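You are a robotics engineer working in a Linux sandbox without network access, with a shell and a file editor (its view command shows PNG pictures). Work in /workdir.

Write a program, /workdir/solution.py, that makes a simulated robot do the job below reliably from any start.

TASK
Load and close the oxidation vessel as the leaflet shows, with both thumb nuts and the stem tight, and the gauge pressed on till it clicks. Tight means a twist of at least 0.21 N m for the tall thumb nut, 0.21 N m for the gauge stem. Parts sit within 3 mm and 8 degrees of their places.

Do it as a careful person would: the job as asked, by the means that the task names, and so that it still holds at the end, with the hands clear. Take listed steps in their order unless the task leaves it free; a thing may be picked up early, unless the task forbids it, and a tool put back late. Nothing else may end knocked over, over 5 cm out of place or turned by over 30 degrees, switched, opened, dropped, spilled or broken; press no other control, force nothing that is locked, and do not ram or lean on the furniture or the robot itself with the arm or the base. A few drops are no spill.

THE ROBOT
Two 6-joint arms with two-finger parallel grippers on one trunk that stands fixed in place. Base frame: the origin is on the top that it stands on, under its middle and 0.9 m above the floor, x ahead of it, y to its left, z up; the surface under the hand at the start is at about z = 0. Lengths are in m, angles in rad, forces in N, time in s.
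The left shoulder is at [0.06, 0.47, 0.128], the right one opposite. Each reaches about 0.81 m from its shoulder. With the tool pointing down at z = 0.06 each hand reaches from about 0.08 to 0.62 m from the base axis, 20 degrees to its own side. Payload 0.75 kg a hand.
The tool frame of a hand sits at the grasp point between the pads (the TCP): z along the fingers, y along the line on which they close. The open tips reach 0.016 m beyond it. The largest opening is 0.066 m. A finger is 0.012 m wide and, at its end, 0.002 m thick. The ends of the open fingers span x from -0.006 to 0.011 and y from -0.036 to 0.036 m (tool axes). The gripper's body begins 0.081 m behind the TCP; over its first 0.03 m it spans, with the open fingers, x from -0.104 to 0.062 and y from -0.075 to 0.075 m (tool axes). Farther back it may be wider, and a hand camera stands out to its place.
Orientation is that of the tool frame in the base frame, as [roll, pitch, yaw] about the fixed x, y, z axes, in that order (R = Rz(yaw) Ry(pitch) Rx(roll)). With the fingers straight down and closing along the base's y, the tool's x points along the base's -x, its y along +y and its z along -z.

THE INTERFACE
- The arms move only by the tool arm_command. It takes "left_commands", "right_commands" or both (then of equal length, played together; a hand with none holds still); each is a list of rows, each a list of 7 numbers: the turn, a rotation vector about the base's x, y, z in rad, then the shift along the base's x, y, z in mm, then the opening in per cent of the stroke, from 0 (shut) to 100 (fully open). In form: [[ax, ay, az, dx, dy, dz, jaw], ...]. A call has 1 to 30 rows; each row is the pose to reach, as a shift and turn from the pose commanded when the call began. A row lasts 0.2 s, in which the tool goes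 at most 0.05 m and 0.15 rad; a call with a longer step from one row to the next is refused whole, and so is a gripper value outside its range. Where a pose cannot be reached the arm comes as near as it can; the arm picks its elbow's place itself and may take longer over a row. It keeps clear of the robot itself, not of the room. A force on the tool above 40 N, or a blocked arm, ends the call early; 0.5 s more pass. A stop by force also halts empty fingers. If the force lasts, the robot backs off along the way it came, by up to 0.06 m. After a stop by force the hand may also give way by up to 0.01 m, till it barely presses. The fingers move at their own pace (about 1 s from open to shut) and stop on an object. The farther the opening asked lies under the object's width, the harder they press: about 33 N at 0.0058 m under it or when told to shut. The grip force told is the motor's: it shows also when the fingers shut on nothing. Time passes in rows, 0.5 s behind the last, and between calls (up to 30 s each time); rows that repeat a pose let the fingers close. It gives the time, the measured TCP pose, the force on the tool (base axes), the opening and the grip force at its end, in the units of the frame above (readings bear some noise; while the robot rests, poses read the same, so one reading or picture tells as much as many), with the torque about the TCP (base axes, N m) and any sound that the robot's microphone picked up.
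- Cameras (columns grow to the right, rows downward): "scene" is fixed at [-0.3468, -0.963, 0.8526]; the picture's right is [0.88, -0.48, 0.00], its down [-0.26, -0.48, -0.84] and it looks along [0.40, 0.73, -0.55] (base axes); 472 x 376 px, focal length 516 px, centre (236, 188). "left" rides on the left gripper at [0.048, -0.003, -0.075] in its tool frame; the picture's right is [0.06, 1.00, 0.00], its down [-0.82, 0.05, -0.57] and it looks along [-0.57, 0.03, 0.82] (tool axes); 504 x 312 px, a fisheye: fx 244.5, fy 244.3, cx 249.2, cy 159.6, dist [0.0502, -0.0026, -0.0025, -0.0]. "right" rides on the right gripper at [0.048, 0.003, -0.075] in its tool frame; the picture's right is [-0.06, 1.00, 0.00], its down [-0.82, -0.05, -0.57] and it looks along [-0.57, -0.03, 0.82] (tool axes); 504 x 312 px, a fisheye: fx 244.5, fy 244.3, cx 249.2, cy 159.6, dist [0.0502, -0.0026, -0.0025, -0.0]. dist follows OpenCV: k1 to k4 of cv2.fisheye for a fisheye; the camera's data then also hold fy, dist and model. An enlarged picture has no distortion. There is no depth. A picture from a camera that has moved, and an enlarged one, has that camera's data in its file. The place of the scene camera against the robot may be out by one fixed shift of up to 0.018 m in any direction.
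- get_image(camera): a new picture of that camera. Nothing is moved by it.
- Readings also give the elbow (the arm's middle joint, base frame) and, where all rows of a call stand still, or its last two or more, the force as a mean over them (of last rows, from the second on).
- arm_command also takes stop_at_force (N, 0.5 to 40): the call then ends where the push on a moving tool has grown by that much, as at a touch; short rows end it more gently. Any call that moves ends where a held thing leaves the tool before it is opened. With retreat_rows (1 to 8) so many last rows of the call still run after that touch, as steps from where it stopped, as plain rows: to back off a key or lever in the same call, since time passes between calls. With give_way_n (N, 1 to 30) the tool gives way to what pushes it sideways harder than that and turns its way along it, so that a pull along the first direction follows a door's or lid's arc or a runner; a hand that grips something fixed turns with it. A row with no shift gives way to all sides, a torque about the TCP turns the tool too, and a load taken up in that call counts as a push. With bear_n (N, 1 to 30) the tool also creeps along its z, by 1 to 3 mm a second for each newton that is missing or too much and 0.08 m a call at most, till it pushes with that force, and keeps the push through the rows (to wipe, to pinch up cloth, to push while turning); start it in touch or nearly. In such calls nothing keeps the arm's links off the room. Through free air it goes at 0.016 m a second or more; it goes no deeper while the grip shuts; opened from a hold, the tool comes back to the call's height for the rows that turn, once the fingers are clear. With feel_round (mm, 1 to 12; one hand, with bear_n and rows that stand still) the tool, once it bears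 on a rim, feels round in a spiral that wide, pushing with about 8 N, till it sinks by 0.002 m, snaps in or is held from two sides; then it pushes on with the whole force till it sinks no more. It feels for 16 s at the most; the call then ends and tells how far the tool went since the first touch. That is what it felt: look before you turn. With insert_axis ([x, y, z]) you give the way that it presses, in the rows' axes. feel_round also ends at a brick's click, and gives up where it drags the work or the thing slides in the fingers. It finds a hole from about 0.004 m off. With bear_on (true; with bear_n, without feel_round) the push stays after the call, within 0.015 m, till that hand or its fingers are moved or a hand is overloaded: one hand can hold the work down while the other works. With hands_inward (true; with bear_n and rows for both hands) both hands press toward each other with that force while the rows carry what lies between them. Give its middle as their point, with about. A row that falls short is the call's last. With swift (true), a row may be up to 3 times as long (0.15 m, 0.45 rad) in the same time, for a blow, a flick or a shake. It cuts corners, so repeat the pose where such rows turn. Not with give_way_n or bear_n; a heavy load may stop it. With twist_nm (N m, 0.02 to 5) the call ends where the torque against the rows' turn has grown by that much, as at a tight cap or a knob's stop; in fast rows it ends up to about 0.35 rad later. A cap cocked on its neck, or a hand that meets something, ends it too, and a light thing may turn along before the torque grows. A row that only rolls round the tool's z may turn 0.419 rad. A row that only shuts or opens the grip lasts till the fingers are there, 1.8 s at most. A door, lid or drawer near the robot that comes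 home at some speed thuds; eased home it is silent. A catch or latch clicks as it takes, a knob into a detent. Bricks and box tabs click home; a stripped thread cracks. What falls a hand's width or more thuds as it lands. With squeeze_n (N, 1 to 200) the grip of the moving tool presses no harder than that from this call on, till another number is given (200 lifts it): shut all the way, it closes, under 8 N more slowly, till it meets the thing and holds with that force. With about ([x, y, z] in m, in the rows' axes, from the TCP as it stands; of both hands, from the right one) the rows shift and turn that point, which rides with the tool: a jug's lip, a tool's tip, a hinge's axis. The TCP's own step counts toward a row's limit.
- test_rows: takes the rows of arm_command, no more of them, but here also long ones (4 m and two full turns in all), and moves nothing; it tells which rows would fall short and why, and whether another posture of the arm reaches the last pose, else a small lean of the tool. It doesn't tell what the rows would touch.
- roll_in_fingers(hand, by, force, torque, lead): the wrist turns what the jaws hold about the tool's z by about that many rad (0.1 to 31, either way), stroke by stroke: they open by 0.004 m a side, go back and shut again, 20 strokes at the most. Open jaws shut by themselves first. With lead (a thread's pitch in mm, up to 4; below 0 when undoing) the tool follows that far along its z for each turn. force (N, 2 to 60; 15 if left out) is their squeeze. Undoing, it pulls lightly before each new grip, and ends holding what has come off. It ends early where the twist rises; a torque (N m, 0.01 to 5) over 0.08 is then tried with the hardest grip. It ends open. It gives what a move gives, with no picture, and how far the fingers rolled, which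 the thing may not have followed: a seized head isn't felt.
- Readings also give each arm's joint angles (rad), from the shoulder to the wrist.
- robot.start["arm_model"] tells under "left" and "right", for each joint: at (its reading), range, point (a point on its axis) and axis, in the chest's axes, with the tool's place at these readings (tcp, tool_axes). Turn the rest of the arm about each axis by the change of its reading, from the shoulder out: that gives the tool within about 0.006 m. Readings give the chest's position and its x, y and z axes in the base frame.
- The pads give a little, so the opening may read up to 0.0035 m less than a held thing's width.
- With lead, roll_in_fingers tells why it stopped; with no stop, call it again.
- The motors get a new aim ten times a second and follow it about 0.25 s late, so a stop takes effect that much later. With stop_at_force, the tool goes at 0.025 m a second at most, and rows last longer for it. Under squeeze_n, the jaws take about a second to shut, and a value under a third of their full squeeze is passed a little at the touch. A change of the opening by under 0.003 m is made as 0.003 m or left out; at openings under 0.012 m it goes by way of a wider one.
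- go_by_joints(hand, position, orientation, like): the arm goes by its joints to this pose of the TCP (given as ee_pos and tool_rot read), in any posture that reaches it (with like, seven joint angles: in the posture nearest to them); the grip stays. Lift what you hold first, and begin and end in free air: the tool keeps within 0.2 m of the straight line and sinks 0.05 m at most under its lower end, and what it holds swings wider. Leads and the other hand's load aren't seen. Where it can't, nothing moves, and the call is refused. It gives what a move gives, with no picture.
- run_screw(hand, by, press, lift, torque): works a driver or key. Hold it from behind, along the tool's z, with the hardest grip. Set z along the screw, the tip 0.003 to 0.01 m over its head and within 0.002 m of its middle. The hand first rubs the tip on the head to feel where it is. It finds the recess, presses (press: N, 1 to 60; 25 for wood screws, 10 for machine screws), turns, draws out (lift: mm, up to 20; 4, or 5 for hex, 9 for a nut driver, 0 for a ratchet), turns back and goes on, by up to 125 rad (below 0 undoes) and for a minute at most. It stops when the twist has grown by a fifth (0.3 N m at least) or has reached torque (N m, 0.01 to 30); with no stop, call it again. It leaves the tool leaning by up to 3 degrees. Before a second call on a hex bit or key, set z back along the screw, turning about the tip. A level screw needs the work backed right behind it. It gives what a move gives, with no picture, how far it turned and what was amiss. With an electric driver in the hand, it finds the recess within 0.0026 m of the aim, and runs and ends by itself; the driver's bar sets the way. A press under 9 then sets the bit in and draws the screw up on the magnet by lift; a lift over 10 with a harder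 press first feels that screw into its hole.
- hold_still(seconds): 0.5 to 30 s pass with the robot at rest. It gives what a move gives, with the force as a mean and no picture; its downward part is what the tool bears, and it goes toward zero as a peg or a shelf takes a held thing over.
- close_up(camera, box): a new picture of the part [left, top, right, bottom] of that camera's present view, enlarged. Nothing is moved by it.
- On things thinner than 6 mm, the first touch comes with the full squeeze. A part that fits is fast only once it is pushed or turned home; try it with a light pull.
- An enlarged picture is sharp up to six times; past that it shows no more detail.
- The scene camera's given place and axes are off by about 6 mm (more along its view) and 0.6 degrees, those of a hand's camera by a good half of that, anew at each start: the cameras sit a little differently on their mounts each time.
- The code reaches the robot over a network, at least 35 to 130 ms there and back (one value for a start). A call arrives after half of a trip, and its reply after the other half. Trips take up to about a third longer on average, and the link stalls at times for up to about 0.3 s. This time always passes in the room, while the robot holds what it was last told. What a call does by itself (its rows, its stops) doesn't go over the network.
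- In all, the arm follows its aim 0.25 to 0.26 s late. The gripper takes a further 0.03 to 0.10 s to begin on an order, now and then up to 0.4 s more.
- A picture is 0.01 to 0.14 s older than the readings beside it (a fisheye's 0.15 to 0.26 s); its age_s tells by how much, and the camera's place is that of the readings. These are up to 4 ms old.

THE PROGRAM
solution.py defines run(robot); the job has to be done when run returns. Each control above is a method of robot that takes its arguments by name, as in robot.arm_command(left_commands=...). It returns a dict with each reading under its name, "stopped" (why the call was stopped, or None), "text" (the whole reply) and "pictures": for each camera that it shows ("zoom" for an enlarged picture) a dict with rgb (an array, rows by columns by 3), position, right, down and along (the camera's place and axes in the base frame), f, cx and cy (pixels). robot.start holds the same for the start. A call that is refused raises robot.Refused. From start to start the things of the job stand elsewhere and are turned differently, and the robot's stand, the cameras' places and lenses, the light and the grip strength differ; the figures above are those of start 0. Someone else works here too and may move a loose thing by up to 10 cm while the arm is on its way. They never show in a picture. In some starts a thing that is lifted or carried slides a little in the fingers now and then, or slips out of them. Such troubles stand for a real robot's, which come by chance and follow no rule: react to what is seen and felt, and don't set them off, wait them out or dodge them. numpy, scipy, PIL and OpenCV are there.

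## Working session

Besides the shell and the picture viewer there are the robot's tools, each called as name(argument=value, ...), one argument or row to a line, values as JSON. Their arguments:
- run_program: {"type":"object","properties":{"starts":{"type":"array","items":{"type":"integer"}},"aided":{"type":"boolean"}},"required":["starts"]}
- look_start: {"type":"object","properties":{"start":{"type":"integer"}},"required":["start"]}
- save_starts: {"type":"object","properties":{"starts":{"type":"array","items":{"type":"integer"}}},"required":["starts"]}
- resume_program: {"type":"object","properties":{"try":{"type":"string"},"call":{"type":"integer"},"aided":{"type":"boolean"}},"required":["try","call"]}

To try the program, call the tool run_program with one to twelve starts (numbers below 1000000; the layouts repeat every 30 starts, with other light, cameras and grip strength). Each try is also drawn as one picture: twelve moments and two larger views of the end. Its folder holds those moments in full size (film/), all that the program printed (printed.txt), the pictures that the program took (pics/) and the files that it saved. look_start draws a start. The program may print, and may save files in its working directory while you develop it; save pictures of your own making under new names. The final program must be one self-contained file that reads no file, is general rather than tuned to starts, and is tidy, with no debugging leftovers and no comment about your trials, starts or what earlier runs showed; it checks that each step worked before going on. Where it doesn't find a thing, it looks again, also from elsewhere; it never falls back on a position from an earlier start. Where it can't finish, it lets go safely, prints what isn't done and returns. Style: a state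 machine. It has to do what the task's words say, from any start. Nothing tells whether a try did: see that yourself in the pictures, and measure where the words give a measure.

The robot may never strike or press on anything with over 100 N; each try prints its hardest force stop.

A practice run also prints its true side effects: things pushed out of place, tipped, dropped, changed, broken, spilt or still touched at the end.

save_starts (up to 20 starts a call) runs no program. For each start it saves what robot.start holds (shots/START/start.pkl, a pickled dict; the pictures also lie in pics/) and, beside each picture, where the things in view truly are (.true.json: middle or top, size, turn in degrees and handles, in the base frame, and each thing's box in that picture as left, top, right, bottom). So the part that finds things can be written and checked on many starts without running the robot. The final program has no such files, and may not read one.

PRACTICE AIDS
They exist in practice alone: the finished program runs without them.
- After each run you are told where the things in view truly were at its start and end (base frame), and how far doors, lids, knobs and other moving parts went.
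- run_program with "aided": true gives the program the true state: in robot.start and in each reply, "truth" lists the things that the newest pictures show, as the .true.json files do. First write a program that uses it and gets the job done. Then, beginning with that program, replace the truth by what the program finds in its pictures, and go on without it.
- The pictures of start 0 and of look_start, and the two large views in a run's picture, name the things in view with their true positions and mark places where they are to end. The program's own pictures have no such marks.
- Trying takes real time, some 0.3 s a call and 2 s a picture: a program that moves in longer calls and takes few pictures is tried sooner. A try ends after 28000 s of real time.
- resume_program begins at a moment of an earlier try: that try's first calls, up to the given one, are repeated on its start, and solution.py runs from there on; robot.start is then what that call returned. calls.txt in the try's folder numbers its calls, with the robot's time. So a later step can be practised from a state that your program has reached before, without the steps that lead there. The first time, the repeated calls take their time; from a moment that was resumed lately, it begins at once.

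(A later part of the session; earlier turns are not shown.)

```bash
cd /workdir; cat src/60_scene.py src/55_find.py src/45_parts.py
```

```text
# ------------------------------------------------------------------- scene

ROUND = np.vstack([np.eye(3), -np.eye(3)])


class Scene(Room):
    """The room with the vessel and its parts, and the looks that keep track of them."""

    def __init__(self, arms):
        super().__init__(arms)
        self.arms = arms
        self.vessel = Thing("vessel", VESSEL, seated=True)
        self.sightings = []
        self.empty_places = []
        self.seen = None
        liner, head = Part("liner", self.vessel), Part("head", self.vessel)
        cover, stem = Part("cover", liner), Part("stem", head)
        self.parts = [liner, Part("coil", liner), cover, Part("spring", cover), Part("ring", cover), head,
                      *[Part(name, self.vessel, x) for name in ("washer", "nut") for x in (STUD, -STUD)],
                      Part("gasket", head), stem, Part("gauge", stem)]
        self.things += [self.vessel] + self.parts

    def stack(self, without=None):
        """The vessel and all that is seated on it, as one shape."""
        shape = VESSEL
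        for part in self.parts:
            if part.seated and part is not without and part.name != "coil":
                shape = shape.plus(part.shape, self.vessel.pose.inverse() @ part.pose)
        return shape

    def sight_vessel(self, arm, shot, blur):
        """Adds a picture of the vessel to the calibration; False if it does not show it well."""
        view, known = arm.view(shot), sum(sighting[0] is arm for sighting in self.sightings)
        found = fit(view, VESSEL, [self.vessel.pose], spread(0.03 / (1 + known) ** 0.6, 0.06), tries=8)
        if found.quality < 0.48 or found.count < 200:
            return False
        self.sightings.append((arm, shot[1], view.camera.inverse() @ found.pose, blur))
        self.vessel.pose = calibrate(self.sightings, self.arms, self.vessel.pose)
        return True

    def find_vessel(self, shots):
        rests, fits = resting(VESSEL, 0, 12)[:6], []
        for arm, shot in shots:
            view = arm.view(shot)
            for pose in search(view, VESSEL, rests, keep=1):
                found = fit(view, VESSEL, [pose], spread(0.02, (0.06, 0.06, 0.2)), tries=2)
                if found.count > 100 and np.linalg.norm(found.pose.p[:2]) > 0.12:
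                    fits.append((found.quality * min(found.count, 300), found.pose, view, arm, shot))
        fits.sort(key=lambda entry: -entry[0])
        for _, pose, _, arm, shot in fits:
            if not self.sightings:
                same = {view: other for _, other, view, _, _ in fits if np.linalg.norm(other.p - pose.p) < 0.09}
                self.vessel.pose = headed(VESSEL, pose, same)
            if np.linalg.norm(pose.p - self.vessel.pose.p) < 0.09:
                self.sight_vessel(arm, shot, 2.5)
        if not self.sightings:
            raise Trouble("the vessel is not to be seen")

    def locate(self, parts, shots, fallen=False, surer=0.0):
        """Looks for the parts in the shots and sets the poses of those that it finds."""
        views, stack = [arm.view(shot) for arm, shot in shots], [(self.stack(), self.vessel.pose)]
        for view in views:
            view.hide(self.leaflet.at(list(itertools.product([0], (-0.215, 0.215), (0, 0.31)))))
            for part in self.parts:
                if part.pose and not part.seated:
                    view.hide(part.skin)
        for name, kind in KINDS.items():
            wanted = [part for part in parts if part.name == name]
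            rests = kind.standing + (kind.fallen if fallen else kind.lying if kind.thread else [])
            places = self.candidates(views, kind, rests, stack, kind.sure + surer) if wanted else ()
            for part, (score, pose, each) in zip(wanted, places):
                part.pose = part.last_seen = headed(HEAD, pose, each) if name == "head" and pose.lean < 0.3 else pose
                log("located", name, round(score, 2), part.middle, np.degrees(pose.lean).round())
                if len(kind.ribs) and (pose.p[2] > RIB_LEVEL or not fallen):
                    self.find_ribs([arm.view(shot) for arm, shot in shots], part)
                for view in views:
                    view.hide(each.get(view, pose).at(kind.shape.skin()))

    def candidates(self, views, kind, rests, others, least):
        """The places where the views show a part of this kind with at least that score, the surest first."""
        shape, tried = kind.shape, []
        for view in views:
            for pose in search(view, shape, rests):
                middle = pose.at(shape.middle)
                known = any(np.linalg.norm(middle - other.at(shape.middle)) < 0.012
                            and (score > 0.5 or np.linalg.norm(other.R - pose.R) < 0.3) for score, other, _ in tried)
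                if (not known and abs(middle[1] - self.vessel.pose.p[1]) < 0.52 and likeness(view, shape, pose) > 0.1
                        and self.distance(middle[None], self.boards)[0] > 0):
                    found = judge(views, shape, pose, others)
                    tried.append(judge(views, shape, found[1], others) if found[0] > 0.6 * kind.sure else found)
        sure = []
        for score, pose, each in sorted(tried, key=lambda found: -found[0]):
            middle = pose.at(shape.middle)
            score *= 0.7 ** sum(its is kind and np.linalg.norm(middle - place) < 0.02 for its, place in self.empty_places)
            if score > least and all(np.linalg.norm((middle - other.at(shape.middle))[:2]) > 1.9 * shape.radius
                                     for _, other, _ in sure):
                sure.append((score, pose, each))
        log("  candidates", [round(found[0], 2) for found in sorted(tried, key=lambda found: -found[0])[:6]])
        return sure

    def find_ribs(self, views, part):
        """Finds the board that a flat part lies on, and so the way its rib runs."""
        board = self.boards[part.name == "gasket"]
        pose = find_board(views, board, part)
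        part.rib_heading = pose and pose.yaw + np.pi / 2
        board.pose = pose or board.pose

    def hiding(self, part):
        """The things near a part that may hide some of it."""
        return [(thing.shape, thing.pose) for thing in [self.vessel] + self.parts if thing is not part and thing.pose
                and np.linalg.norm(thing.middle - part.middle) < thing.shape.size + part.shape.size + 0.03]

    def as_seen(self, pose):
        """A place on the vessel, by the latest sight of the vessel."""
        return self.seen @ self.vessel.pose.inverse() @ pose

    def sight(self, arm, part, doubt):
        """Fits a resting part again; gives its pose as seen from where the hand is."""
        if part.seated:
            self.inspect(arm, part, min(doubt, 4 * MM))
            return self.as_seen(part.pose)
        kind, guess, lean, others = part.kind, part.pose, 0.03 + 5 * doubt, self.hiding(part)
        if guess.lean < (0.3 if part.name == "spring" else 0.12):
            guess, lean = guess.moved(0, turn_vector(swing(guess.axis, UP)), part.middle), 0.012
        rests = [rest.moved(part.middle * [1, 1, 0]) for rest in kind.standing + kind.fallen if doubt > 5 * MM]
        view = arm.look(part.skin, 0.006 + 2.5 * doubt)
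        close = spread((doubt, doubt, 1.5 * MM + 0.25 * doubt), (lean, lean, 0.02 + 10 * doubt))
        loose = spread((doubt + 2 * MM, doubt + 2 * MM, 5 * MM), 0.15 if rests or len(kind.ribs) else 2 * lean)
        found = fit_anyhow(view, part.shape, guess, close, [guess] + rests, loose, others)
        if part.name == "head" and rests and found.pose.lean < 0.3:
            found = fit(view, HEAD, [headed(HEAD, found.pose, {view: found.pose})], close, others)
        if found.quality < 0.24:
            self.empty_places.append((part.kind, part.middle))
            part.pose = None
            raise Trouble("the %s is not where it was" % part.name)
        part.pose = part.last_seen = found.pose
        return found.pose

    def sight_held(self, arm, part, view, others=()):
        """Fits the held part; it may have slid and swivelled between the pads."""
        tool = arm.pose
        held, grip = tool @ part.in_hand, tool.at([3.5 * MM, 0, 12 * MM])
        swivel = 0.015 if part.name == "spring" else 0.11
        found = fit_anyhow(view, part.shape, held, spread((1.2 * MM, 0.5 * MM, 1.2 * MM), (0.015, 0.03, 0.03), tool.R),
                           [held.moved(0, k * swivel * tool.R[:, 1], grip) for k in (0, -2, 2, -4, 4)],
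                           spread((5 * MM, 0.7 * MM, 5 * MM), (0.03, swivel, 0.03), tool.R), others)
        if found.quality < 0.22:
            raise Trouble("the %s is not seen in the hand" % part.name)
        part.in_hand = tool.inverse() @ found.pose

    def sight_both(self, arm, part, doubt):
        """Fits the held part and the vessel in one picture; gives the pose of the part's base as seen from here."""
        held, stack = arm.pose @ part.in_hand, self.stack()
        entry = part.seat(height=part.kind.entry - part.kind.seat)
        view = arm.look(np.vstack([held.at(part.shape.skin()), entry.at(0.035 * ROUND)]))
        self.sight_held(arm, part, view, [(stack, self.seen)])
        found = fit(view, stack, [self.seen], spread((doubt, doubt, min(doubt, 2.5 * MM)), 0.01),
                    [(part.shape, arm.pose @ part.in_hand)])
        if found.quality < 0.22:
            raise Trouble("the vessel is not seen under the %s" % part.name)
        self.seen = found.pose
        return self.as_seen(part.base.pose)

    def inspect(self, arm, part, doubt):
        """Takes a picture of the part's seat, and fits the vessel in it."""
        seat = self.as_seen(part.seat())
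        view = arm.look(seat.at(np.vstack([part.shape.skin(), 0.035 * ROUND])))
        self.seen = fit(view, self.stack(part), [self.seen], spread(doubt, 0.01), [(part.shape, seat)]).pose
        return view

    def off_seat(self, view, part):
        """The fit of a part against its seat, or None if the view does not show it there."""
        seat, others = self.as_seen(part.seat()), [(self.stack(part), self.seen)]
        found = fit_anyhow(view, part.shape, seat, spread((MM, MM, 1.5 * MM + part.kind.thread / 2), 0.02),
                           [seat], spread((2.5 * MM, 2.5 * MM, 6 * MM), (0.12, 0.12, 0.03)), others)
        alike = part.name in ("washer", "nut", "stem") or likeness(view, part.shape, found.pose, others) > 0.6
        if part.name == "head":
            found.pose = headed(HEAD, found.pose, {view: found.pose})
        found.pose = seat.inverse() @ found.pose
        log("inspect", part.name, found.quality, alike, found.pose.p * 1000, np.degrees(found.pose.lean))
        sunk = found.pose.p[2] < -(3 if part.name == "ring" else 6) * MM - part.kind.thread / 2
        return found if alike and found.quality > 0.27 and not sunk else None
# ----------------------------------------------------------------- finding

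LEAFLET_LEAN = 0.52
LEAFLET_ROWS = np.array([8, 96, 184, 272]) * MM
LEAFLET_COLUMNS = [(-202, 8, 272), (-121, 8, 272), (-40, 8, 272), (40, 96, 272), (81, 8, 96), (121, 96, 272), (202, 8, 272)]


def support(views, points, along, dark_left=0):
    """How clearly the views show an edge through each point; bare table counts against it."""
    total = np.zeros(points.shape[:-1], np.float32)
    for view in views:
        pixels = view.pixel(points)
        seen = view.sees(pixels)
        x, y = unit(view.pixel((points + MM * along)[seen]) - pixels[seen]).T
        column, row = (pixels[seen] / 3).astype(int).T + BORDER
        maps = view.edge_maps(3)[row, column]
        total[seen] += (maps[:, 0] * (y * y - x * x) - maps[:, 1] * 2 * x * y - 0.08
                        + 2 * dark_left * (maps[:, 5] * x - maps[:, 4] * y))
    return total


def find_leaflet(views, vessel):
    """The leaflet's pose: x out of its face, y along its foot. Its printed grid shows where it is."""
    def face(x, yaw):
        return Pose([x, vessel.p[1], 0], turn((np.pi + yaw) * UP) @ turn([0, -LEAFLET_LEAN, 0]))

    faces = [face(x, yaw) for x in vessel.p[0] + np.arange(0.1, 0.4, 0.004) for yaw in np.arange(-0.5, 0.5, 0.02)]
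    rows = np.array(list(itertools.product([0], np.arange(-0.4, 0.3, 0.025), LEAFLET_ROWS[:3]))) * [1, -1, 1]
    scores = support(views, np.array([pose.at(rows) for pose in faces]), np.array([pose.R[None, :, 1] for pose in faces]))
    grid = [([0, y, z], [0, 1, 0]) for y in np.arange(-0.2, 0.21, 0.02) for z in LEAFLET_ROWS]
    grid += [([0, y * MM, z * MM], [0, 0, 1]) for y, low, high in LEAFLET_COLUMNS for z in range(low + 5, high, 10)]
    points, along = np.array(grid).transpose(1, 0, 2)
    poses = [faces[k] @ Pose([0, y, 0]) for k in np.argsort(-np.maximum(scores, 0).sum(1))[:25]
             for y in np.arange(-0.3, 0.4, 0.004)]
    scores = support(views, np.array([pose.at(points) for pose in poses]), np.array([along @ pose.R.T for pose in poses]))
    log("leaflet", scores.sum(1).max())
    return poses[scores.sum(1).argmax()]


def find_board(views, board, part):
    """The pose of the dark board on one of whose ribs the part lies, or None."""
    corners = board.half * [[1, 1, 0], [-1, 1, 0], [-1, -1, 0], [1, -1, 0], [1, 1, 0]]
    sides = [(a + (b - a) * t, unit(b - a)) for a, b in zip(corners, corners[1:])
             for t in np.arange(0.005, np.linalg.norm(b - a), 0.01) / np.linalg.norm(b - a)]
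    points, along = np.array(sides).transpose(1, 0, 2)
    poses = [upright([*part.middle[:2], 0], yaw) @ Pose([-rib, 0, 0])
             for rib in part.kind.ribs for yaw in np.arange(0, 2 * np.pi, 0.04)]
    shifts = np.array(list(itertools.product((-0.005, 0, 0.005), (-0.005, 0, 0.005), [BOARD_TOP])))[:, None, None]
    points, along = np.array([pose.at(points) for pose in poses]), np.array([along @ pose.R.T for pose in poses])
    scores = sum(support([view], points + shifts, along, 1).sum(2).max(0) for view in views
                 if view.sees(view.pixel(part.middle + 0.03 * np.vstack([np.eye(3), -np.eye(3)]))).any())
    log("board", board.name, np.max(scores))
    return poses[np.argmax(scores)] if np.max(scores) > 15 else None


def search(view, shape, rests, keep=3):
    """The likeliest poses of a shape, in any of its resting ones, wherever the view shows more than bare table."""
    busy = np.linalg.norm(view.edge_maps(2)[BORDER:-BORDER, BORDER:-BORDER, :2], axis=2) > 0.3
    if shape.warm_share > 0.2:
        busy &= view.paint[::2, ::2, 1] > 0.15
    starts = []
    for row, column in np.argwhere(busy.reshape(6, 42, 6, 42).sum((1, 3)) > 12):
        place = np.array([column, row]) * 84.0 + 42
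        for rest in rests if view.ray(place)[2] < -0.4 else ():
            middle = rest.at(shape.middle)
            seen = Outline(view, shape, rest.moved(view.on_level(place, middle[2]) - middle), (), 6.0, margin=44)
            if len(seen.pixels) >= 10:
                shift, score = seen.best_shift(view, 44)
                starts.append((score, rest.moved(view.on_level(place + shift, middle[2]) - middle)))
    chosen = []
    for score, pose in sorted(starts, key=lambda start: -start[0]):
        if len(chosen) < keep and all(np.linalg.norm(pose.at(shape.middle) - other.at(shape.middle)) > 0.02
                                      for other in chosen):
            chosen.append(pose)
    return chosen


def headed(shape, pose, poses):
    """The pose turned about its axis till the shape's two ears match the views, given where each one shows it."""
    def score(spin):
        outlines = {view: Outline(view, shape, one @ upright([0, 0, 0], pose.yaw + spin - one.yaw), (), 6.0)
                    for view, one in poses.items()}
        return (1 - 0.04 * abs(spin)) * sum(seen.best_shift(view, 3)[1] * len(seen.pixels)
                                            for view, seen in outlines.items())

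    return pose @ upright([0, 0, 0], max(np.arange(-31, 32) * 0.05, key=score))


def judge(views, shape, pose, others):
    """How surely the views show the shape near this pose, where they put it, and where each one does."""
    doubt = spread((0.009, 0.009, 0.005), (0.12, 0.12, 0.3) if pose.lean > 0.3 else (0.02, 0.02, 0.2))
    shares, scores, poses = [], [], {}
    for view in views:
        share = view.sees(view.pixel(pose.at(shape.skin()))).mean()
        if share > 0.6:
            found = fit(view, shape, [pose], doubt, others, tries=1)
            if found.count > 0.5 * len(Outline(view, shape, found.pose).pixels):
                shares.append(share ** 3)
                scores.append(found.quality * likeness(view, shape, found.pose, others))
                poses[view] = found.pose
    if not shares:
        return 0.0, pose, poses
    weights = np.multiply(shares, np.power(scores, 3)) + 1e-9
    best = list(poses.values())[weights.argmax()]
    middle = np.average([one.at(shape.middle) for one in poses.values()], 0, weights)
    return np.dot(shares, scores) / (sum(shares) + 0.2), best.moved(middle - best.at(shape.middle)), poses
# ------------------------------------------------------------------- parts

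def resting(shape, degrees, headings=1, level=0):
    """Poses of a shape that leans so far, its middle over the origin and its lowest point at that level."""
    R = turn([0, np.radians(degrees), 0]) @ turn(np.pi / 2 * UP)
    lowest = ((shape.skin() - shape.middle) @ R[2]).min()
    return [upright((level * MM - lowest) * UP, 2 * np.pi * k / headings) @ Pose(-R @ shape.middle, R)
            for k in range(headings)]


class Kind:
    """A kind of part, and how it is found, held and seated. Lengths are given in millimetres.

    sure: the least score at which a search counts it as found.
    grips: a width to span, its height on the part, and how far behind the finger tips it is held.
    The first grip is the one to seat it with. ends: a grip along its axis, for when it lies in a tight place.
    squeeze: in newtons. room: how much wider the fingers open.
    wall: a ring is held by its wall, so far from its middle.
    seat: the height of its bottom on its base. entry: the height at which it first meets it.
    over: it is carried to so far above its entry.
    drop: it is let go so far above its seat. thread: it is screwed down by so much, in so many turns.
    touch: a grip that only sets the finger tips on its top. forces: what they then press with, in newtons.
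    ribs: the places along its board where a flat part may lie. Off them it takes its last grip.
    leans: the degrees by which it may lean when it does not stand. It can be laid down at the first.
    """

    def __init__(self, shape, sure, grips, squeeze, seat, entry, over=12, ends=(), room=16, wall=0, drop=0,
                 thread=0, turns=0, touch=None, forces=(), ribs=(), leans=()):
        self.shape, self.sure, self.grips, self.ends, self.squeeze = shape, sure, grips, ends, squeeze
        self.ribs, self.turns, self.touch, self.forces = np.array(ribs) * MM, turns, touch, forces
        self.seat, self.entry, self.hover, self.room, self.wall, self.drop, self.thread = (
            np.array([seat, entry, entry - seat + over, room, wall, drop, thread]) * MM)
        self.standing = resting(shape, 0, 16 if shape is HEAD else 1, 16 * bool(ribs))[:8]
        self.lying = resting(shape, leans[0], 14) if leans else []
        self.fallen = [pose for lean in leans for pose in resting(shape, lean, 14 if lean < 180 else 1)]
        self.fallen += [resting(shape, 0, level=level)[0] for level in (0, 8) if ribs]


# The most distinct come first: what has been found is left out of the search for the rest.
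KINDS = {
    "coil": Kind(COIL, 0.42, [(37.6, 71, 4)], 6, seat=3, entry=84, drop=15, leans=[90]),
    "ring": Kind(RING, 0.42, [(5.7, 2, 1.5)], 12, seat=-13, entry=9,
                 over=20, room=12, wall=26.6, drop=23.5, touch=(51, 3, 0), forces=[5], ribs=[-60]),
    "cover": Kind(COVER, 0.42, [(15, 14, 3), (46, 6, 3)], 12, seat=80.8, entry=84, leans=[66, 153, 180]),
    "gauge": Kind(GAUGE, 0.38, [(52, 29, 6)], 200, seat=50, entry=61,
                  touch=(0, 38.5, 0), forces=[16, 23, 30], leans=[90, 41, 180]),
    "head": Kind(HEAD, 0.3, [(56, 26, 10)], 200, seat=92, entry=110, over=20, leans=[96]),
    "nut": Kind(NUT, 0.3, [(27.8, 34, 4)], 200, seat=102, entry=110, thread=7.3, turns=5.85,
                ends=[(40, 20, 3)], leans=[84, 60, 110, 180]),
    "stem": Kind(STEM, 0.3, [(27.6, 10, 4), (18.5, 54, 4)], 200, seat=42, entry=50, thread=6, turns=4,
                 ends=[(16, 8, -7)], leans=[95, 75, 115, 180]),
    "washer": Kind(WASHER, 0.45, [(20, 1, 3.5), (20, 1, 1)], 20, seat=100, entry=110, drop=3.5, ribs=[10, 60]),
    "gasket": Kind(GASKET, 0.27, [(24, 1, 3.5), (24, 1, 1)], 20, seat=40, entry=50, drop=3.5, ribs=[12]),
    "spring": Kind(SPRING, 0.3, [(22.4, 11, 4)], 6, seat=9, entry=17, leans=[90]),
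    "liner": Kind(LINER, 0.22, [(46, 78, 6)], 12, seat=20, entry=88, leans=[90]),
}


class Hold(Pose):
    """The tool's pose in a part's frame.

    What is to be spun is held on the wrist's axis, all else mid-pad. Tilted finger tips work with their lower corner.
    """

    def __init__(self, kind, grip, yaw, tilt, firm=False):
        self.grip, self.tilt = grip, tilt
        self.width, level, deep = np.array(grip) * MM
        self.centre, self.opening, wall = level * UP, min(self.width + kind.room, 0.066), kind.wall
        R = hand_turn(yaw, 0, tilt) if grip in kind.ends else hand_turn(yaw, tilt)
        pad = 1 * MM if kind.thread and not tilt and not firm else 3.5 * MM
        if grip == kind.touch:
            self.opening, wall, pad = self.width, 0, pad - 4.8 * MM * np.sign(tilt)
        elif deep < 2 * MM:
            pad -= 2.8 * MM * np.sign(tilt)
        self.loose = self.width + 4.5 * MM if wall else self.opening
        super().__init__(self.centre - R @ [pad, wall, 15.5 * MM - deep], R)


class Part(Thing):
    """A loose part. It goes on its base, so many millimetres along the line of the studs."""

    def __init__(self, name, base, aside=0):
        super().__init__(name, KINDS[name].shape)
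        self.kind, self.base, self.aside = KINDS[name], base, aside * MM
        self.last_seen = None
        self.rib_heading = None
        self.in_hand = None
        self.turns_left = self.kind.turns
        self.passes_left = 2 if self.kind.thread else int(name == "gauge")
        self.failures = []
        self.rests = 0

    def on_rib(self, pose):
        return self.rib_heading is not None and bool(RIB_LEVEL < pose.p[2] < 2 * RIB_LEVEL)

    def seat(self, base=None, height=0.0):
        """Its place on its base, which may be given another pose than the believed one."""
        base = base or (self.base.pose if self.base.seated else self.base.seat())
        return base @ Pose([self.aside, 0, self.kind.seat + height])
```

```bash
cd /workdir; cat src/00_head.py src/10_shape.py src/20_vision.py
```

```text
"""Loads and closes the oxidation vessel.

The hand cameras find every part by fitting its known shape to the edges in a
picture. The arms are calibrated against the finger tips and the bolted-down
vessel. A state machine then takes the parts one by one, in the leaflet's
order, through find, grasp, place and check.

Lengths are in metres, except in the shape tables, which are in millimetres.
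"""
import collections
import functools
import itertools

import cv2
import numpy as np
from scipy.optimize import least_squares
from scipy.spatial.transform import Rotation

MM = 0.001
UP = np.array([0.0, 0.0, 1.0])


# ---------------------------------------------------------------- geometry

def turn(vector):
    """Rotation matrix of a rotation vector."""
    return cv2.Rodrigues(np.asarray(vector, float))[0]


def turn_vector(matrix):
    return Rotation.from_matrix(matrix).as_rotvec()


def unit(v):
    return v / (np.linalg.norm(v, axis=-1, keepdims=True) + 1e-12)


def wrap(angle, period=2 * np.pi):
    return (angle + period / 2) % period - period / 2


def swing(a, b):
    """Shortest rotation that takes direction a to direction b."""
    axis = np.cross(a, b)
    return turn(unit(axis) * np.arctan2(np.linalg.norm(axis), a @ b))


class Pose:
    """A place p and an orientation R."""

    def __init__(self, p=(0, 0, 0), R=None):
        self.p = np.array(p, float)
        self.R = np.eye(3) if R is None else np.array(R, float)

    def __matmul__(self, other):
        return Pose(self.at(other.p), self.R @ other.R)

    def at(self, points):
        """Points of this frame, in the outer frame."""
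        return np.asarray(points) @ self.R.T + self.p

    def local(self, points):
        """Points of the outer frame, in this frame."""
        return (np.asarray(points) - self.p) @ self.R

    def inverse(self):
        return Pose(-self.p @ self.R, self.R.T)

    def moved(self, shift, spin=(0, 0, 0), about=None):
        """This pose turned about a point (its own by default), then shifted."""
        about = self.p if about is None else about
        S = turn(spin)
        return Pose(about + S @ (self.p - about) + shift, S @ self.R)

    def up(self, height):
        return Pose(self.p + height * UP, self.R)

    @property
    def axis(self):
        return self.R[:, 2]

    @property
    def yaw(self):
        return np.arctan2(self.R[1, 0] - self.R[0, 1], self.R[0, 0] + self.R[1, 1])

    @property
    def lean(self):
        return np.arccos(np.clip(self.R[2, 2], -1, 1))


def upright(p, yaw=0.0):
    return Pose(p, turn(yaw * UP))


def hand_turn(yaw, tilt=0.0, roll=0.0):
    """Fingers down, camera facing the heading yaw; a positive tilt raises the camera."""
    return turn(yaw * UP) @ np.diag([-1.0, 1.0, -1.0]) @ turn([0, tilt, 0]) @ turn([roll, 0, 0])


# ------------------------------------------------------------------ shapes

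PLAIN, WARM, BLUE, BLACK, WHITE, DULL, SHINY, CLEAR = range(8)
WARMTH = np.array([0, 1, -1, 0, 0, 0, 0])
DARKNESS = np.array([0, 0, 0, 1, 0, 0, 0])
# For each colour, against the table's: the least brightness and warmth, and the most.
LOOKS = np.array([[[0.45, -0.07], [3, 0.07]], [[0, 0.15], [3, 1]], [[0.2, -1], [0.88, -0.02]],
                  [[0, -0.07], [0.38, 0.07]], [[0.9, -0.02], [3, 0.05]], [[0.42, -0.04], [0.74, 0.04]],
                  [[0.72, -0.07], [3, 0.05]]])


def body(colour, *profile, at=(0, 0), edges=True):
    """A solid of revolution: its outline as radius, height, radius, height, ..."""
    return colour, np.reshape(profile, (-1, 2)) * MM, np.array(at) * MM, edges


class Shape:
    """A part made of solids of revolution whose axes run along its z."""

    def __init__(self, *bodies):
        self.bodies = bodies
        faces, rims, sides, drums = [], [], [], []
        for colour, outline, (x, y), edges in bodies:
            for (r0, z0), (r1, z1) in zip(outline, outline[1:]):
                faces.append((x, y, r0, z0, r1, z1 + 1e-6 * (z0 == z1), colour))
                if r0 == r1 and z1 > z0:
                    drums.append((x, y, r0, z0, z1 + 1.5 * MM * (z1 - z0 > 4 * MM)))
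                    if edges and z1 - z0 > 3 * MM:
                        sides.append((x, y, r0, z0, z1))
            rims += [(x, y, r, z) for r, z in outline if edges and r > 0]
        self.faces = np.array([face for face in faces if face[-1] != CLEAR])
        self.drums = np.array(drums)
        self.rims = np.array(sorted(set(rims))).reshape(-1, 4)
        self.sides = np.array(sides).reshape(-1, 5)
        x, y, r0, z0, r1, z1, colour = np.array(faces).T
        self.warm_share = np.average(colour == WARM, weights=(r0 + r1) * np.hypot(r1 - r0, z1 - z0))
        self.height = max(z0.max(), z1.max())
        self.radius = (np.hypot(x, y) + np.maximum(r0, r1)).max()
        self.middle = np.array([0, 0, self.height / 2])
        self.size = np.hypot(self.radius, self.height / 2)

    def plus(self, other, pose):
        """This part with another one fixed to it, upright at the given pose."""
        return Shape(*self.bodies, *[(colour, outline + [0, pose.p[2]], pose.at([*at, 0])[:2], edges)
                                     for colour, outline, at, edges in other.bodies])

    def distance(self, points):
        """How far each point lies outside the part."""
        x, y, r, z0, z1 = self.drums.T
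        px, py, pz = points.T[:, :, None]
        out, over = np.hypot(px - x, py - y) - r, np.maximum(z0 - pz, pz - z1)
        return (np.hypot(np.maximum(out, 0), np.maximum(over, 0)) + np.minimum(np.maximum(out, over), 0)).min(1)

    def skin(self):
        """A few points all over the part."""
        a = np.linspace(0, 2 * np.pi, 10, endpoint=False)
        return np.vstack([np.c_[x + r * np.cos(a), y + r * np.sin(a), np.full(10, z)]
                          for x, y, r, z0, z1 in self.drums for z in (z0, z1)])

    def edges(self, eye, step):
        """Points on the rims and outlines as seen from eye, and their directions."""
        points, along = [], []
        for x, y, r, z in self.rims:
            count = max(10, int(2 * np.pi * r / step))
            a = 2 * np.pi * (np.arange(count) + 0.5) / count
            points.append(np.c_[x + r * np.cos(a), y + r * np.sin(a), np.full(count, z)])
            along.append(np.c_[-np.sin(a), np.cos(a), np.zeros(count)])
        for x, y, r, z0, z1 in self.sides:
            away = np.hypot(eye[0] - x, eye[1] - y)
            if away > 1.05 * r:
                count = max(3, int((z1 - z0) / step))
                z = z0 + (z1 - z0) * (np.arange(count) + 0.5) / count
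                for side in (1, -1):
                    a = np.arctan2(eye[1] - y, eye[0] - x) + side * np.arccos(r / away)
                    points.append(np.c_[np.full(count, x + r * np.cos(a)),
                                        np.full(count, y + r * np.sin(a)), z])
                    along.append(np.tile(UP, (count, 1)))
        return np.vstack(points), np.vstack(along)

    def cast(self, eye, rays):
        """How far each ray from eye runs till it meets the part, and the colour there."""
        x, y, r0, z0, r1, z1, colour = self.faces.T
        slope = (r1 - r0) / (z1 - z0)
        dx, dy, dz = rays.T[:, :, None]
        ex, ey, er, dr = eye[0] - x, eye[1] - y, r0 + slope * (eye[2] - z0), slope * dz
        a = dx * dx + dy * dy - dr * dr
        b = ex * dx + ey * dy - er * dr
        square = (er * dx - ex * dr) ** 2 + (er * dy - ey * dr) ** 2 - (ex * dy - ey * dx) ** 2
        root = np.sqrt(np.maximum(square, 0))
        depth = np.full(a.shape, np.inf)
        for t in ((-b - root) / a, (-b + root) / a):
            share = (eye[2] + t * dz - z0) / (z1 - z0)
            depth = np.where((square > 0) & (t > 0) & (share >= 0) & (share <= 1) & (t < depth), t, depth)
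        nearest = depth.min(1)
        return nearest, np.where(np.isfinite(nearest), colour[depth.argmin(1)], PLAIN).astype(int)


def washer(colour, inner, outer, thick, at=(0, 0)):
    return body(colour, inner, 0, outer, 0, outer, thick, inner, thick, inner, 0, at=at)


def ears(bottom, top):
    """The tapered arms from the middle out to the studs; they only hide what is behind them."""
    return [body(PLAIN, 0, bottom, r, bottom, r, top, 0, top, at=(side * x, 0), edges=False)
            for side in (1, -1) for x, r in ((38, 13), (50, 10.5))]


STUD = 62
VESSEL = Shape(
    body(PLAIN, 51.8, 0, 51.8, 7.2, 30, 7.2, 30, 80),
    body(PLAIN, 30, 80, 30.9, 80, 30.9, 87.9, 24.9, 87.9, 23.7, 86.7, 23.7, 20, 0, 20),
    *[body(PLAIN, 0, 78, 11.8, 78, 11.8, 87.9, 3.8, 87.9, 3.8, 110, 0, 110, at=(x, 0)) for x in (STUD, -STUD)],
    *[body(PLAIN, 4.1, 7.2, 4.1, 9.4, 0, 9.4, at=at) for at in itertools.product((30.5, -30.5), repeat=2)],
    *ears(81, 87))
LINER = Shape(body(BLUE, 23.1, 71.7, 23.1, 77.4), body(CLEAR, 23, 0, 23, 84, 20.5, 84))
COIL = Shape(body(WARM, 16.3, 1, 18.8, 1, 18.8, 73, 16.3, 73, 16.3, 1))
COVER = Shape(body(WHITE, 0, 0, 20, 0, 20, 3.2, 23, 3.2, 23, 8, 22, 9, 7.5, 9, 7.5, 15.5, 6, 17, 0, 17))
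SPRING = Shape(body(DULL, 8.9, 1.5, 10.6, 1.5, 10.6, 14.5, 8.9, 14.5, 8.9, 1.5))
RING = Shape(washer(BLACK, 23.8, 29.5, 3))
HEAD = Shape(body(PLAIN, 0, 0, 31, 0, 31, 8, 28, 8, 28, 38, 26, 40, 4.7, 40, 4.7, 49.3, 4, 50, 0, 50),
             *[washer(PLAIN, 4.72, 12, 8, at=(x, 0)) for x in (STUD, -STUD)], *ears(0, 7.5))
WASHER = Shape(washer(SHINY, 4.8, 10, 2))
NUT = Shape(body(WARM, 4.2, 20, 4.2, 1, 5.4, 0, 7.8, 0, 7.8, 26.2),
            body(BLACK, 7.8, 26.2, 13.9, 26.2, 13.9, 38.6, 12.5, 40, 0, 40))
GASKET = Shape(washer(WARM, 5.4, 12, 2))
STEM = Shape(body(DULL, 0, 0, 13.8, 0, 13.8, 16, 6, 16, 6, 44),
             body(WARM, 6, 44, 9.25, 44, 9.25, 60, 8.3, 61, 5.5, 61, 4.1, 59.5, 4.1, 49))
GAUGE = Shape(body(WARM, 0, 0, 3.1, 0, 3.7, 0.6, 3.7, 10.9, 8.6, 10.9, 8.6, 18.2),
              body(PLAIN, 8.6, 18.2, 24.2, 18.2, 26, 20, 26, 37.3, 23.5, 38.5),
              body(WHITE, 23.5, 38.5, 0, 38.5), body(BLACK, 1.85, 38.5, 1.85, 39, 0, 39))
# ------------------------------------------------------------------ vision

BORDER = 56


class View:
    """An undistorted picture, the camera's pose, and where the fingers hide it."""

    def __init__(self, picture, camera, fingers=()):
        self.rgb, self.camera, self.f = picture["rgb"], camera, picture["f"]
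        self.centre = np.array([picture["cx"], picture["cy"]]) - 0.5
        rgb = cv2.GaussianBlur(self.rgb.astype(np.float32), (0, 0), 0.8)
        tone = np.sqrt(rgb * 255 + 400)
        warmth = 200 * (rgb[..., 0] - rgb[..., 2]) / (rgb[..., 0] + rgb[..., 2] + 40)
        self.layers = np.dstack([tone, warmth])
        self.free = np.zeros(rgb.shape[:2], np.uint8)
        self.free[7:-7, 7:-7] = 1
        self.slopes = {}
        for corners in fingers:
            self.hide(corners)

    def hide(self, corners):
        """Leaves out of account what the solid with these corners covers."""
        hull = cv2.convexHull(np.round(self.pixel(corners)).astype(np.int32))
        cv2.fillConvexPoly(self.free, hull, 0)
        cv2.polylines(self.free, [hull], True, 0, 7)
        self.slopes = {}

    def paint(self):
        """Brightness and warmth of each pixel, against the table's."""
        some = self.rgb[self.free > 0][::20].astype(np.float32)
        ranked = some[np.argsort(some.sum(1))]
        rgb = self.rgb / (np.median(ranked[int(0.45 * len(some)):int(0.85 * len(some))], 0) + 1)
        return np.dstack([rgb.mean(2), (rgb[..., 0] - rgb[..., 2]) / (rgb[..., 0] + rgb[..., 2] + 0.2)])

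    def pixel(self, points):
        v = self.camera.local(points)
        return self.centre + self.f * v[..., :2] / np.maximum(v[..., 2:], 0.005)

    def ray(self, pixels):
        a = (np.asarray(pixels, float) - self.centre) / self.f
        return unit(np.concatenate([a, np.ones(a.shape[:-1] + (1,))], -1) @ self.camera.R.T)

    def on_level(self, pixels, height):
        ray = self.ray(pixels)
        return self.camera.p + ray * (height - self.camera.p[2]) / ray[..., 2:]

    def sees(self, pixels):
        i = np.clip(np.round(pixels), 0, np.array(self.free.shape[::-1]) - 1).astype(int)
        return self.free[i[..., 1], i[..., 0]] > 0

    def sample(self, pixels):
        grid = np.asarray(pixels, np.float32)
        return cv2.remap(self.layers, grid[..., 0], grid[..., 1], cv2.INTER_LINEAR,
                         borderMode=cv2.BORDER_REPLICATE)

    def edge_maps(self, shrink):
        if shrink not in self.slopes:
            small = cv2.resize(self.layers, None, fx=1 / shrink, fy=1 / shrink, interpolation=cv2.INTER_AREA)
            free = cv2.resize(self.free, small.shape[1::-1], interpolation=cv2.INTER_NEAREST)
            maps = cv2.GaussianBlur(edge_maps(small) * free[..., None], (0, 0), 1.0)
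            self.slopes[shrink] = cv2.copyMakeBorder(maps, *[BORDER] * 4, cv2.BORDER_CONSTANT)
        return self.slopes[shrink]


def edge_maps(layers):
    """Six maps: edge direction (as a double angle), rise of warmth, rise of brightness."""
    gx, gy = (cv2.Sobel(layers, cv2.CV_32F, *order) / 8 for order in ((1, 0), (0, 1)))
    xx, xy, yy = ((a[..., :3] * b[..., :3]).mean(2) for a, b in ((gx, gx), (gx, gy), (gy, gy)))
    plain = 1 / (xx + yy + 3.0 ** 2)
    warm = 1 / np.sqrt(gx[..., 3] ** 2 + gy[..., 3] ** 2 + 8.0 ** 2)
    lx, ly = gx[..., :3].mean(2), gy[..., :3].mean(2)
    light = 1 / np.sqrt(lx ** 2 + ly ** 2 + 10.0 ** 2)
    return np.dstack([(xx - yy) * plain, 2 * xy * plain, gx[..., 3] * warm, gy[..., 3] * warm,
                      lx * light, ly * light])


class Outline:
    """The edges that a shape should show in a view, with the colour step across each."""

    def __init__(self, view, shape, pose, others=(), spacing=4.0, margin=0):
        eye = view.camera.p
        grain = np.linalg.norm(pose.at(shape.middle) - eye) / view.f
        local, along = shape.edges(pose.local(eye), spacing * grain)
        points = pose.at(local)
        pixels = view.pixel(points)
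        along = unit(view.pixel(pose.at(local + 1e-4 * along)) - pixels)
        normal = np.c_[along[:, 1], -along[:, 0]]
        keep = (abs(pixels - 252) < 252 + margin).all(1) if margin else view.sees(pixels)
        local, points, pixels, normal = local[keep], points[keep], pixels[keep], normal[keep]
        rays = view.ray(np.vstack([pixels + 0.8 * normal, pixels - 0.8 * normal]))
        depth, colour = shape.cast(pose.local(eye), rays @ pose.R)
        for other, place in others:
            nearer, its = other.cast(place.local(eye), rays @ place.R)
            depth, colour = np.minimum(depth, nearer), np.where(nearer < depth, its, colour)
        depth, colour = depth.reshape(2, -1), colour.reshape(2, -1)
        keep = depth.max(0) > np.linalg.norm(points - eye, axis=1) - 0.4 * MM - 1.5 * grain
        self.local, self.pixels, self.normal = local[keep], pixels[keep], normal[keep]
        self.warm = np.sign(WARMTH[colour[0]] - WARMTH[colour[1]])[keep]
        self.light = (DARKNESS[colour[1]] - DARKNESS[colour[0]])[keep] * (self.warm == 0)
        self.weight = np.where((self.warm != 0) | (self.light != 0), 2.0, 1.0)

    def weights(self):
        """What each point wants to see in the six edge maps."""
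        nx, ny = self.normal.T
        return np.c_[nx * nx - ny * ny, 2 * nx * ny, 2 * self.warm[:, None] * self.normal,
                     1.5 * self.light[:, None] * self.normal].astype(np.float32)

    def best_shift(self, view, reach):
        """The shift in the picture, of up to reach pixels, that lays most points on edges."""
        shrink = 2 if reach < 70 else 3
        w = int(reach / shrink) + 1
        maps = view.edge_maps(shrink)
        skip = 1 + len(self.pixels) // 160
        total = np.zeros((2 * w + 1, 2 * w + 1), np.float32)
        corners = np.floor((self.pixels[::skip] + 0.5) / shrink).astype(int) + BORDER - w
        for (x, y), wants in zip(corners, self.weights()[::skip]):
            total += maps[y:y + 2 * w + 1, x:x + 2 * w + 1] @ wants
        y, x = np.unravel_index(total.argmax(), total.shape)
        return (np.array([x, y]) - w) * shrink, total.max() / self.weight[::skip].sum()


def nearest_edges(view, pixels, normal, warm, light, reach):
    """For each point, how far along its normal the likeliest edge lies, and how clear it is."""
    steps = np.arange(-reach - 1, reach + 1.01, 0.5)
    line = pixels[:, None] + normal[:, None] * steps[:, None]
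    aside = 1.3 * np.c_[-normal[:, 1], normal[:, 0]][:, None]
    values = sum(view.sample(line + k * aside) for k in (-1, 0, 1)) / 3
    rise, steps = values[:, 2:] - values[:, :-2], steps[1:-1]
    plain = np.linalg.norm(rise[..., :3], axis=2) / np.sqrt(3)
    signed = np.maximum(0.7 * warm[:, None] * rise[..., 3] + 0.6 * light[:, None] * rise[..., :3].mean(2), 0)
    strength = np.where(((warm != 0) | (light != 0))[:, None], signed + 0.1 * plain, plain)
    peak = np.zeros_like(strength)
    inner = strength[:, 1:-1]
    peak[:, 1:-1] = inner * ((inner >= strength[:, :-2]) & (inner > strength[:, 2:]))
    best = (peak / (peak + 8) * np.exp(-0.5 * (steps / (0.6 * reach)) ** 2)).argmax(1).clip(1, len(steps) - 2)
    rows = np.arange(len(pixels))
    a, b, c = (strength[rows, best + k] for k in (-1, 0, 1))
    offset = steps[best] + 0.5 * np.clip(0.5 * (a - c) / (a - 2 * b + c - 1e-9), -1, 1)
    return offset, np.clip((peak[rows, best] - 1.2) / 4, 0, 1)


class Fit:
    """A shape's pose in a view. quality is the share of its edges that were found."""

    def __init__(self, pose, quality=0.0, count=0, cost=0.0):
        self.pose, self.quality, self.count, self.cost = pose, quality, count, cost


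def refine(view, shape, pose, guess, stiffness, others, reaches):
    """Moves a pose onto the nearest edges; stiffness ties it to the guess."""
    pivot = guess.at(shape.middle)
    for reach in reaches:
        seen = Outline(view, shape, pose, others)
        if len(seen.pixels) < 12:
            return Fit(guess)
        offset, clear = nearest_edges(view, seen.pixels, seen.normal, seen.warm, seen.light, reach)
        target = seen.pixels + seen.normal * offset[:, None]
        for _ in range(3):
            points, middle = pose.at(seen.local), pose.at(shape.middle)
            v = view.camera.local(points)
            miss = ((view.pixel(points) - target) * seen.normal).sum(1)
            pull = np.c_[seen.normal, -(seen.normal * v[:, :2]).sum(1) / v[:, 2]] * (view.f / v[:, 2:])
            pull = pull @ view.camera.R.T
            J = np.c_[pull, np.cross(points - middle, pull)]
            w = 0.15 * clear * seen.weight / (1 + (miss / max(0.5, reach / 4)) ** 2)
            off = np.r_[middle - pivot, turn_vector(pose.R @ guess.R.T)]
            step = -np.linalg.solve(J.T @ (J * w[:, None]) + stiffness, J.T @ (w * miss) + stiffness @ off)
            pose = pose.moved(step[:3], step[3:], middle)
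    found = clear * np.exp(-0.5 * (miss / (0.6 + view.f / 3000)) ** 2)
    return Fit(pose, found @ seen.weight / seen.weight.sum(), len(found), off @ stiffness @ off)


def spread(shift, spin, axes=np.eye(3)):
    """Stiffness of a guess that is good to so many metres and radians along the given axes."""
    out = np.zeros((6, 6))
    out[:3, :3] = axes @ np.diag(np.broadcast_to(shift, 3) ** -2.0) @ axes.T
    out[3:, 3:] = axes @ np.diag(np.broadcast_to(spin, 3) ** -2.0) @ axes.T
    return out


def slide(view, shape, pose, stiffness, others):
    """Slides a pose across the view to where its outline lies best on edges; gives a score and that pose."""
    middle, eye = pose.at(shape.middle), view.camera.p
    seen = Outline(view, shape, pose, others, 6.0)
    if len(seen.pixels) < 10:
        return 0.0, pose
    across = np.eye(3) - np.outer(unit(middle - eye), unit(middle - eye))
    doubt = np.sqrt(np.linalg.eigvalsh(across @ np.linalg.inv(stiffness)[:3, :3] @ across)[-1])
    shift, score = seen.best_shift(view, np.clip(2.5 * doubt * view.f / np.linalg.norm(middle - eye), 4, 150))
    ray = view.ray(view.pixel(middle) + shift)
    length = (ray @ stiffness[:3, :3] @ (middle - eye)) / (ray @ stiffness[:3, :3] @ ray)
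    return score, pose.moved(eye + ray * length - middle)


def fit(view, shape, guesses, stiffness, others=(), tries=4):
    """The pose near one of the guesses at which the shape best matches the view."""
    if len(guesses) > 5:
        guesses = sorted(guesses, key=lambda guess: -slide(view, shape, guess, stiffness, others)[0])[:5]
    starts = []
    for guess in guesses:
        sight = guess.at(shape.middle) - view.camera.p
        distance, way = np.linalg.norm(sight), unit(sight)
        deep = 1 / np.sqrt(way @ stiffness[:3, :3] @ way)
        notch = 2.5 * distance ** 2 / (view.f * shape.size)
        notches = min(4, int(2.2 * deep / notch))
        starts += [(*slide(view, shape, guess.moved(way * k * max(notch, 0.5 * deep)), stiffness, others), guess)
                   for k in range(-notches, notches + 1)]
    starts.sort(key=lambda start: -start[0])
    fits = [refine(view, shape, pose, guess, stiffness, others, (6, 4, 3, 2, 2)) for _, pose, guess in starts[:tries]]
    return max(fits, key=lambda found: found.quality - 0.002 * found.cost)


def fit_anyhow(view, shape, guess, stiffness, wilder, looser, others):
    """Fits a shape where it is expected, unless one of the wilder guesses suits the view clearly better."""
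    found = fit(view, shape, [guess], stiffness, others)
    other = fit(view, shape, wilder, looser, others, tries=8) if found.quality < 0.64 else found
    return other if other.quality > 1.25 * found.quality else found


def likeness(view, shape, pose, others=()):
    """How well the picture's colours suit the shape's, from 0 to 1."""
    outline = view.pixel(pose.at(shape.skin()))
    pixels = np.stack(np.meshgrid(*np.linspace(outline.min(0), outline.max(0), 36).T), -1).reshape(-1, 2)
    pixels = pixels[view.sees(pixels)]
    rays, eye = view.ray(pixels), view.camera.p
    depth, colour = shape.cast(pose.local(eye), rays @ pose.R)
    for other, place in others:
        depth[other.cast(place.local(eye), rays @ place.R)[0] < depth] = np.inf
    seen, colour = view.paint[tuple(pixels[depth < np.inf].round().astype(int).T[::-1])], colour[depth < np.inf]
    suits = 1.0
    for one in np.flatnonzero(np.bincount(colour) > max(6, 0.06 * len(colour))):
        middle = np.median(seen[colour == one], 0)
        off = (middle - np.clip(middle, *LOOKS[one])) / [0.1, 0.04]
        suits /= 1 + off @ off
    return suits
```

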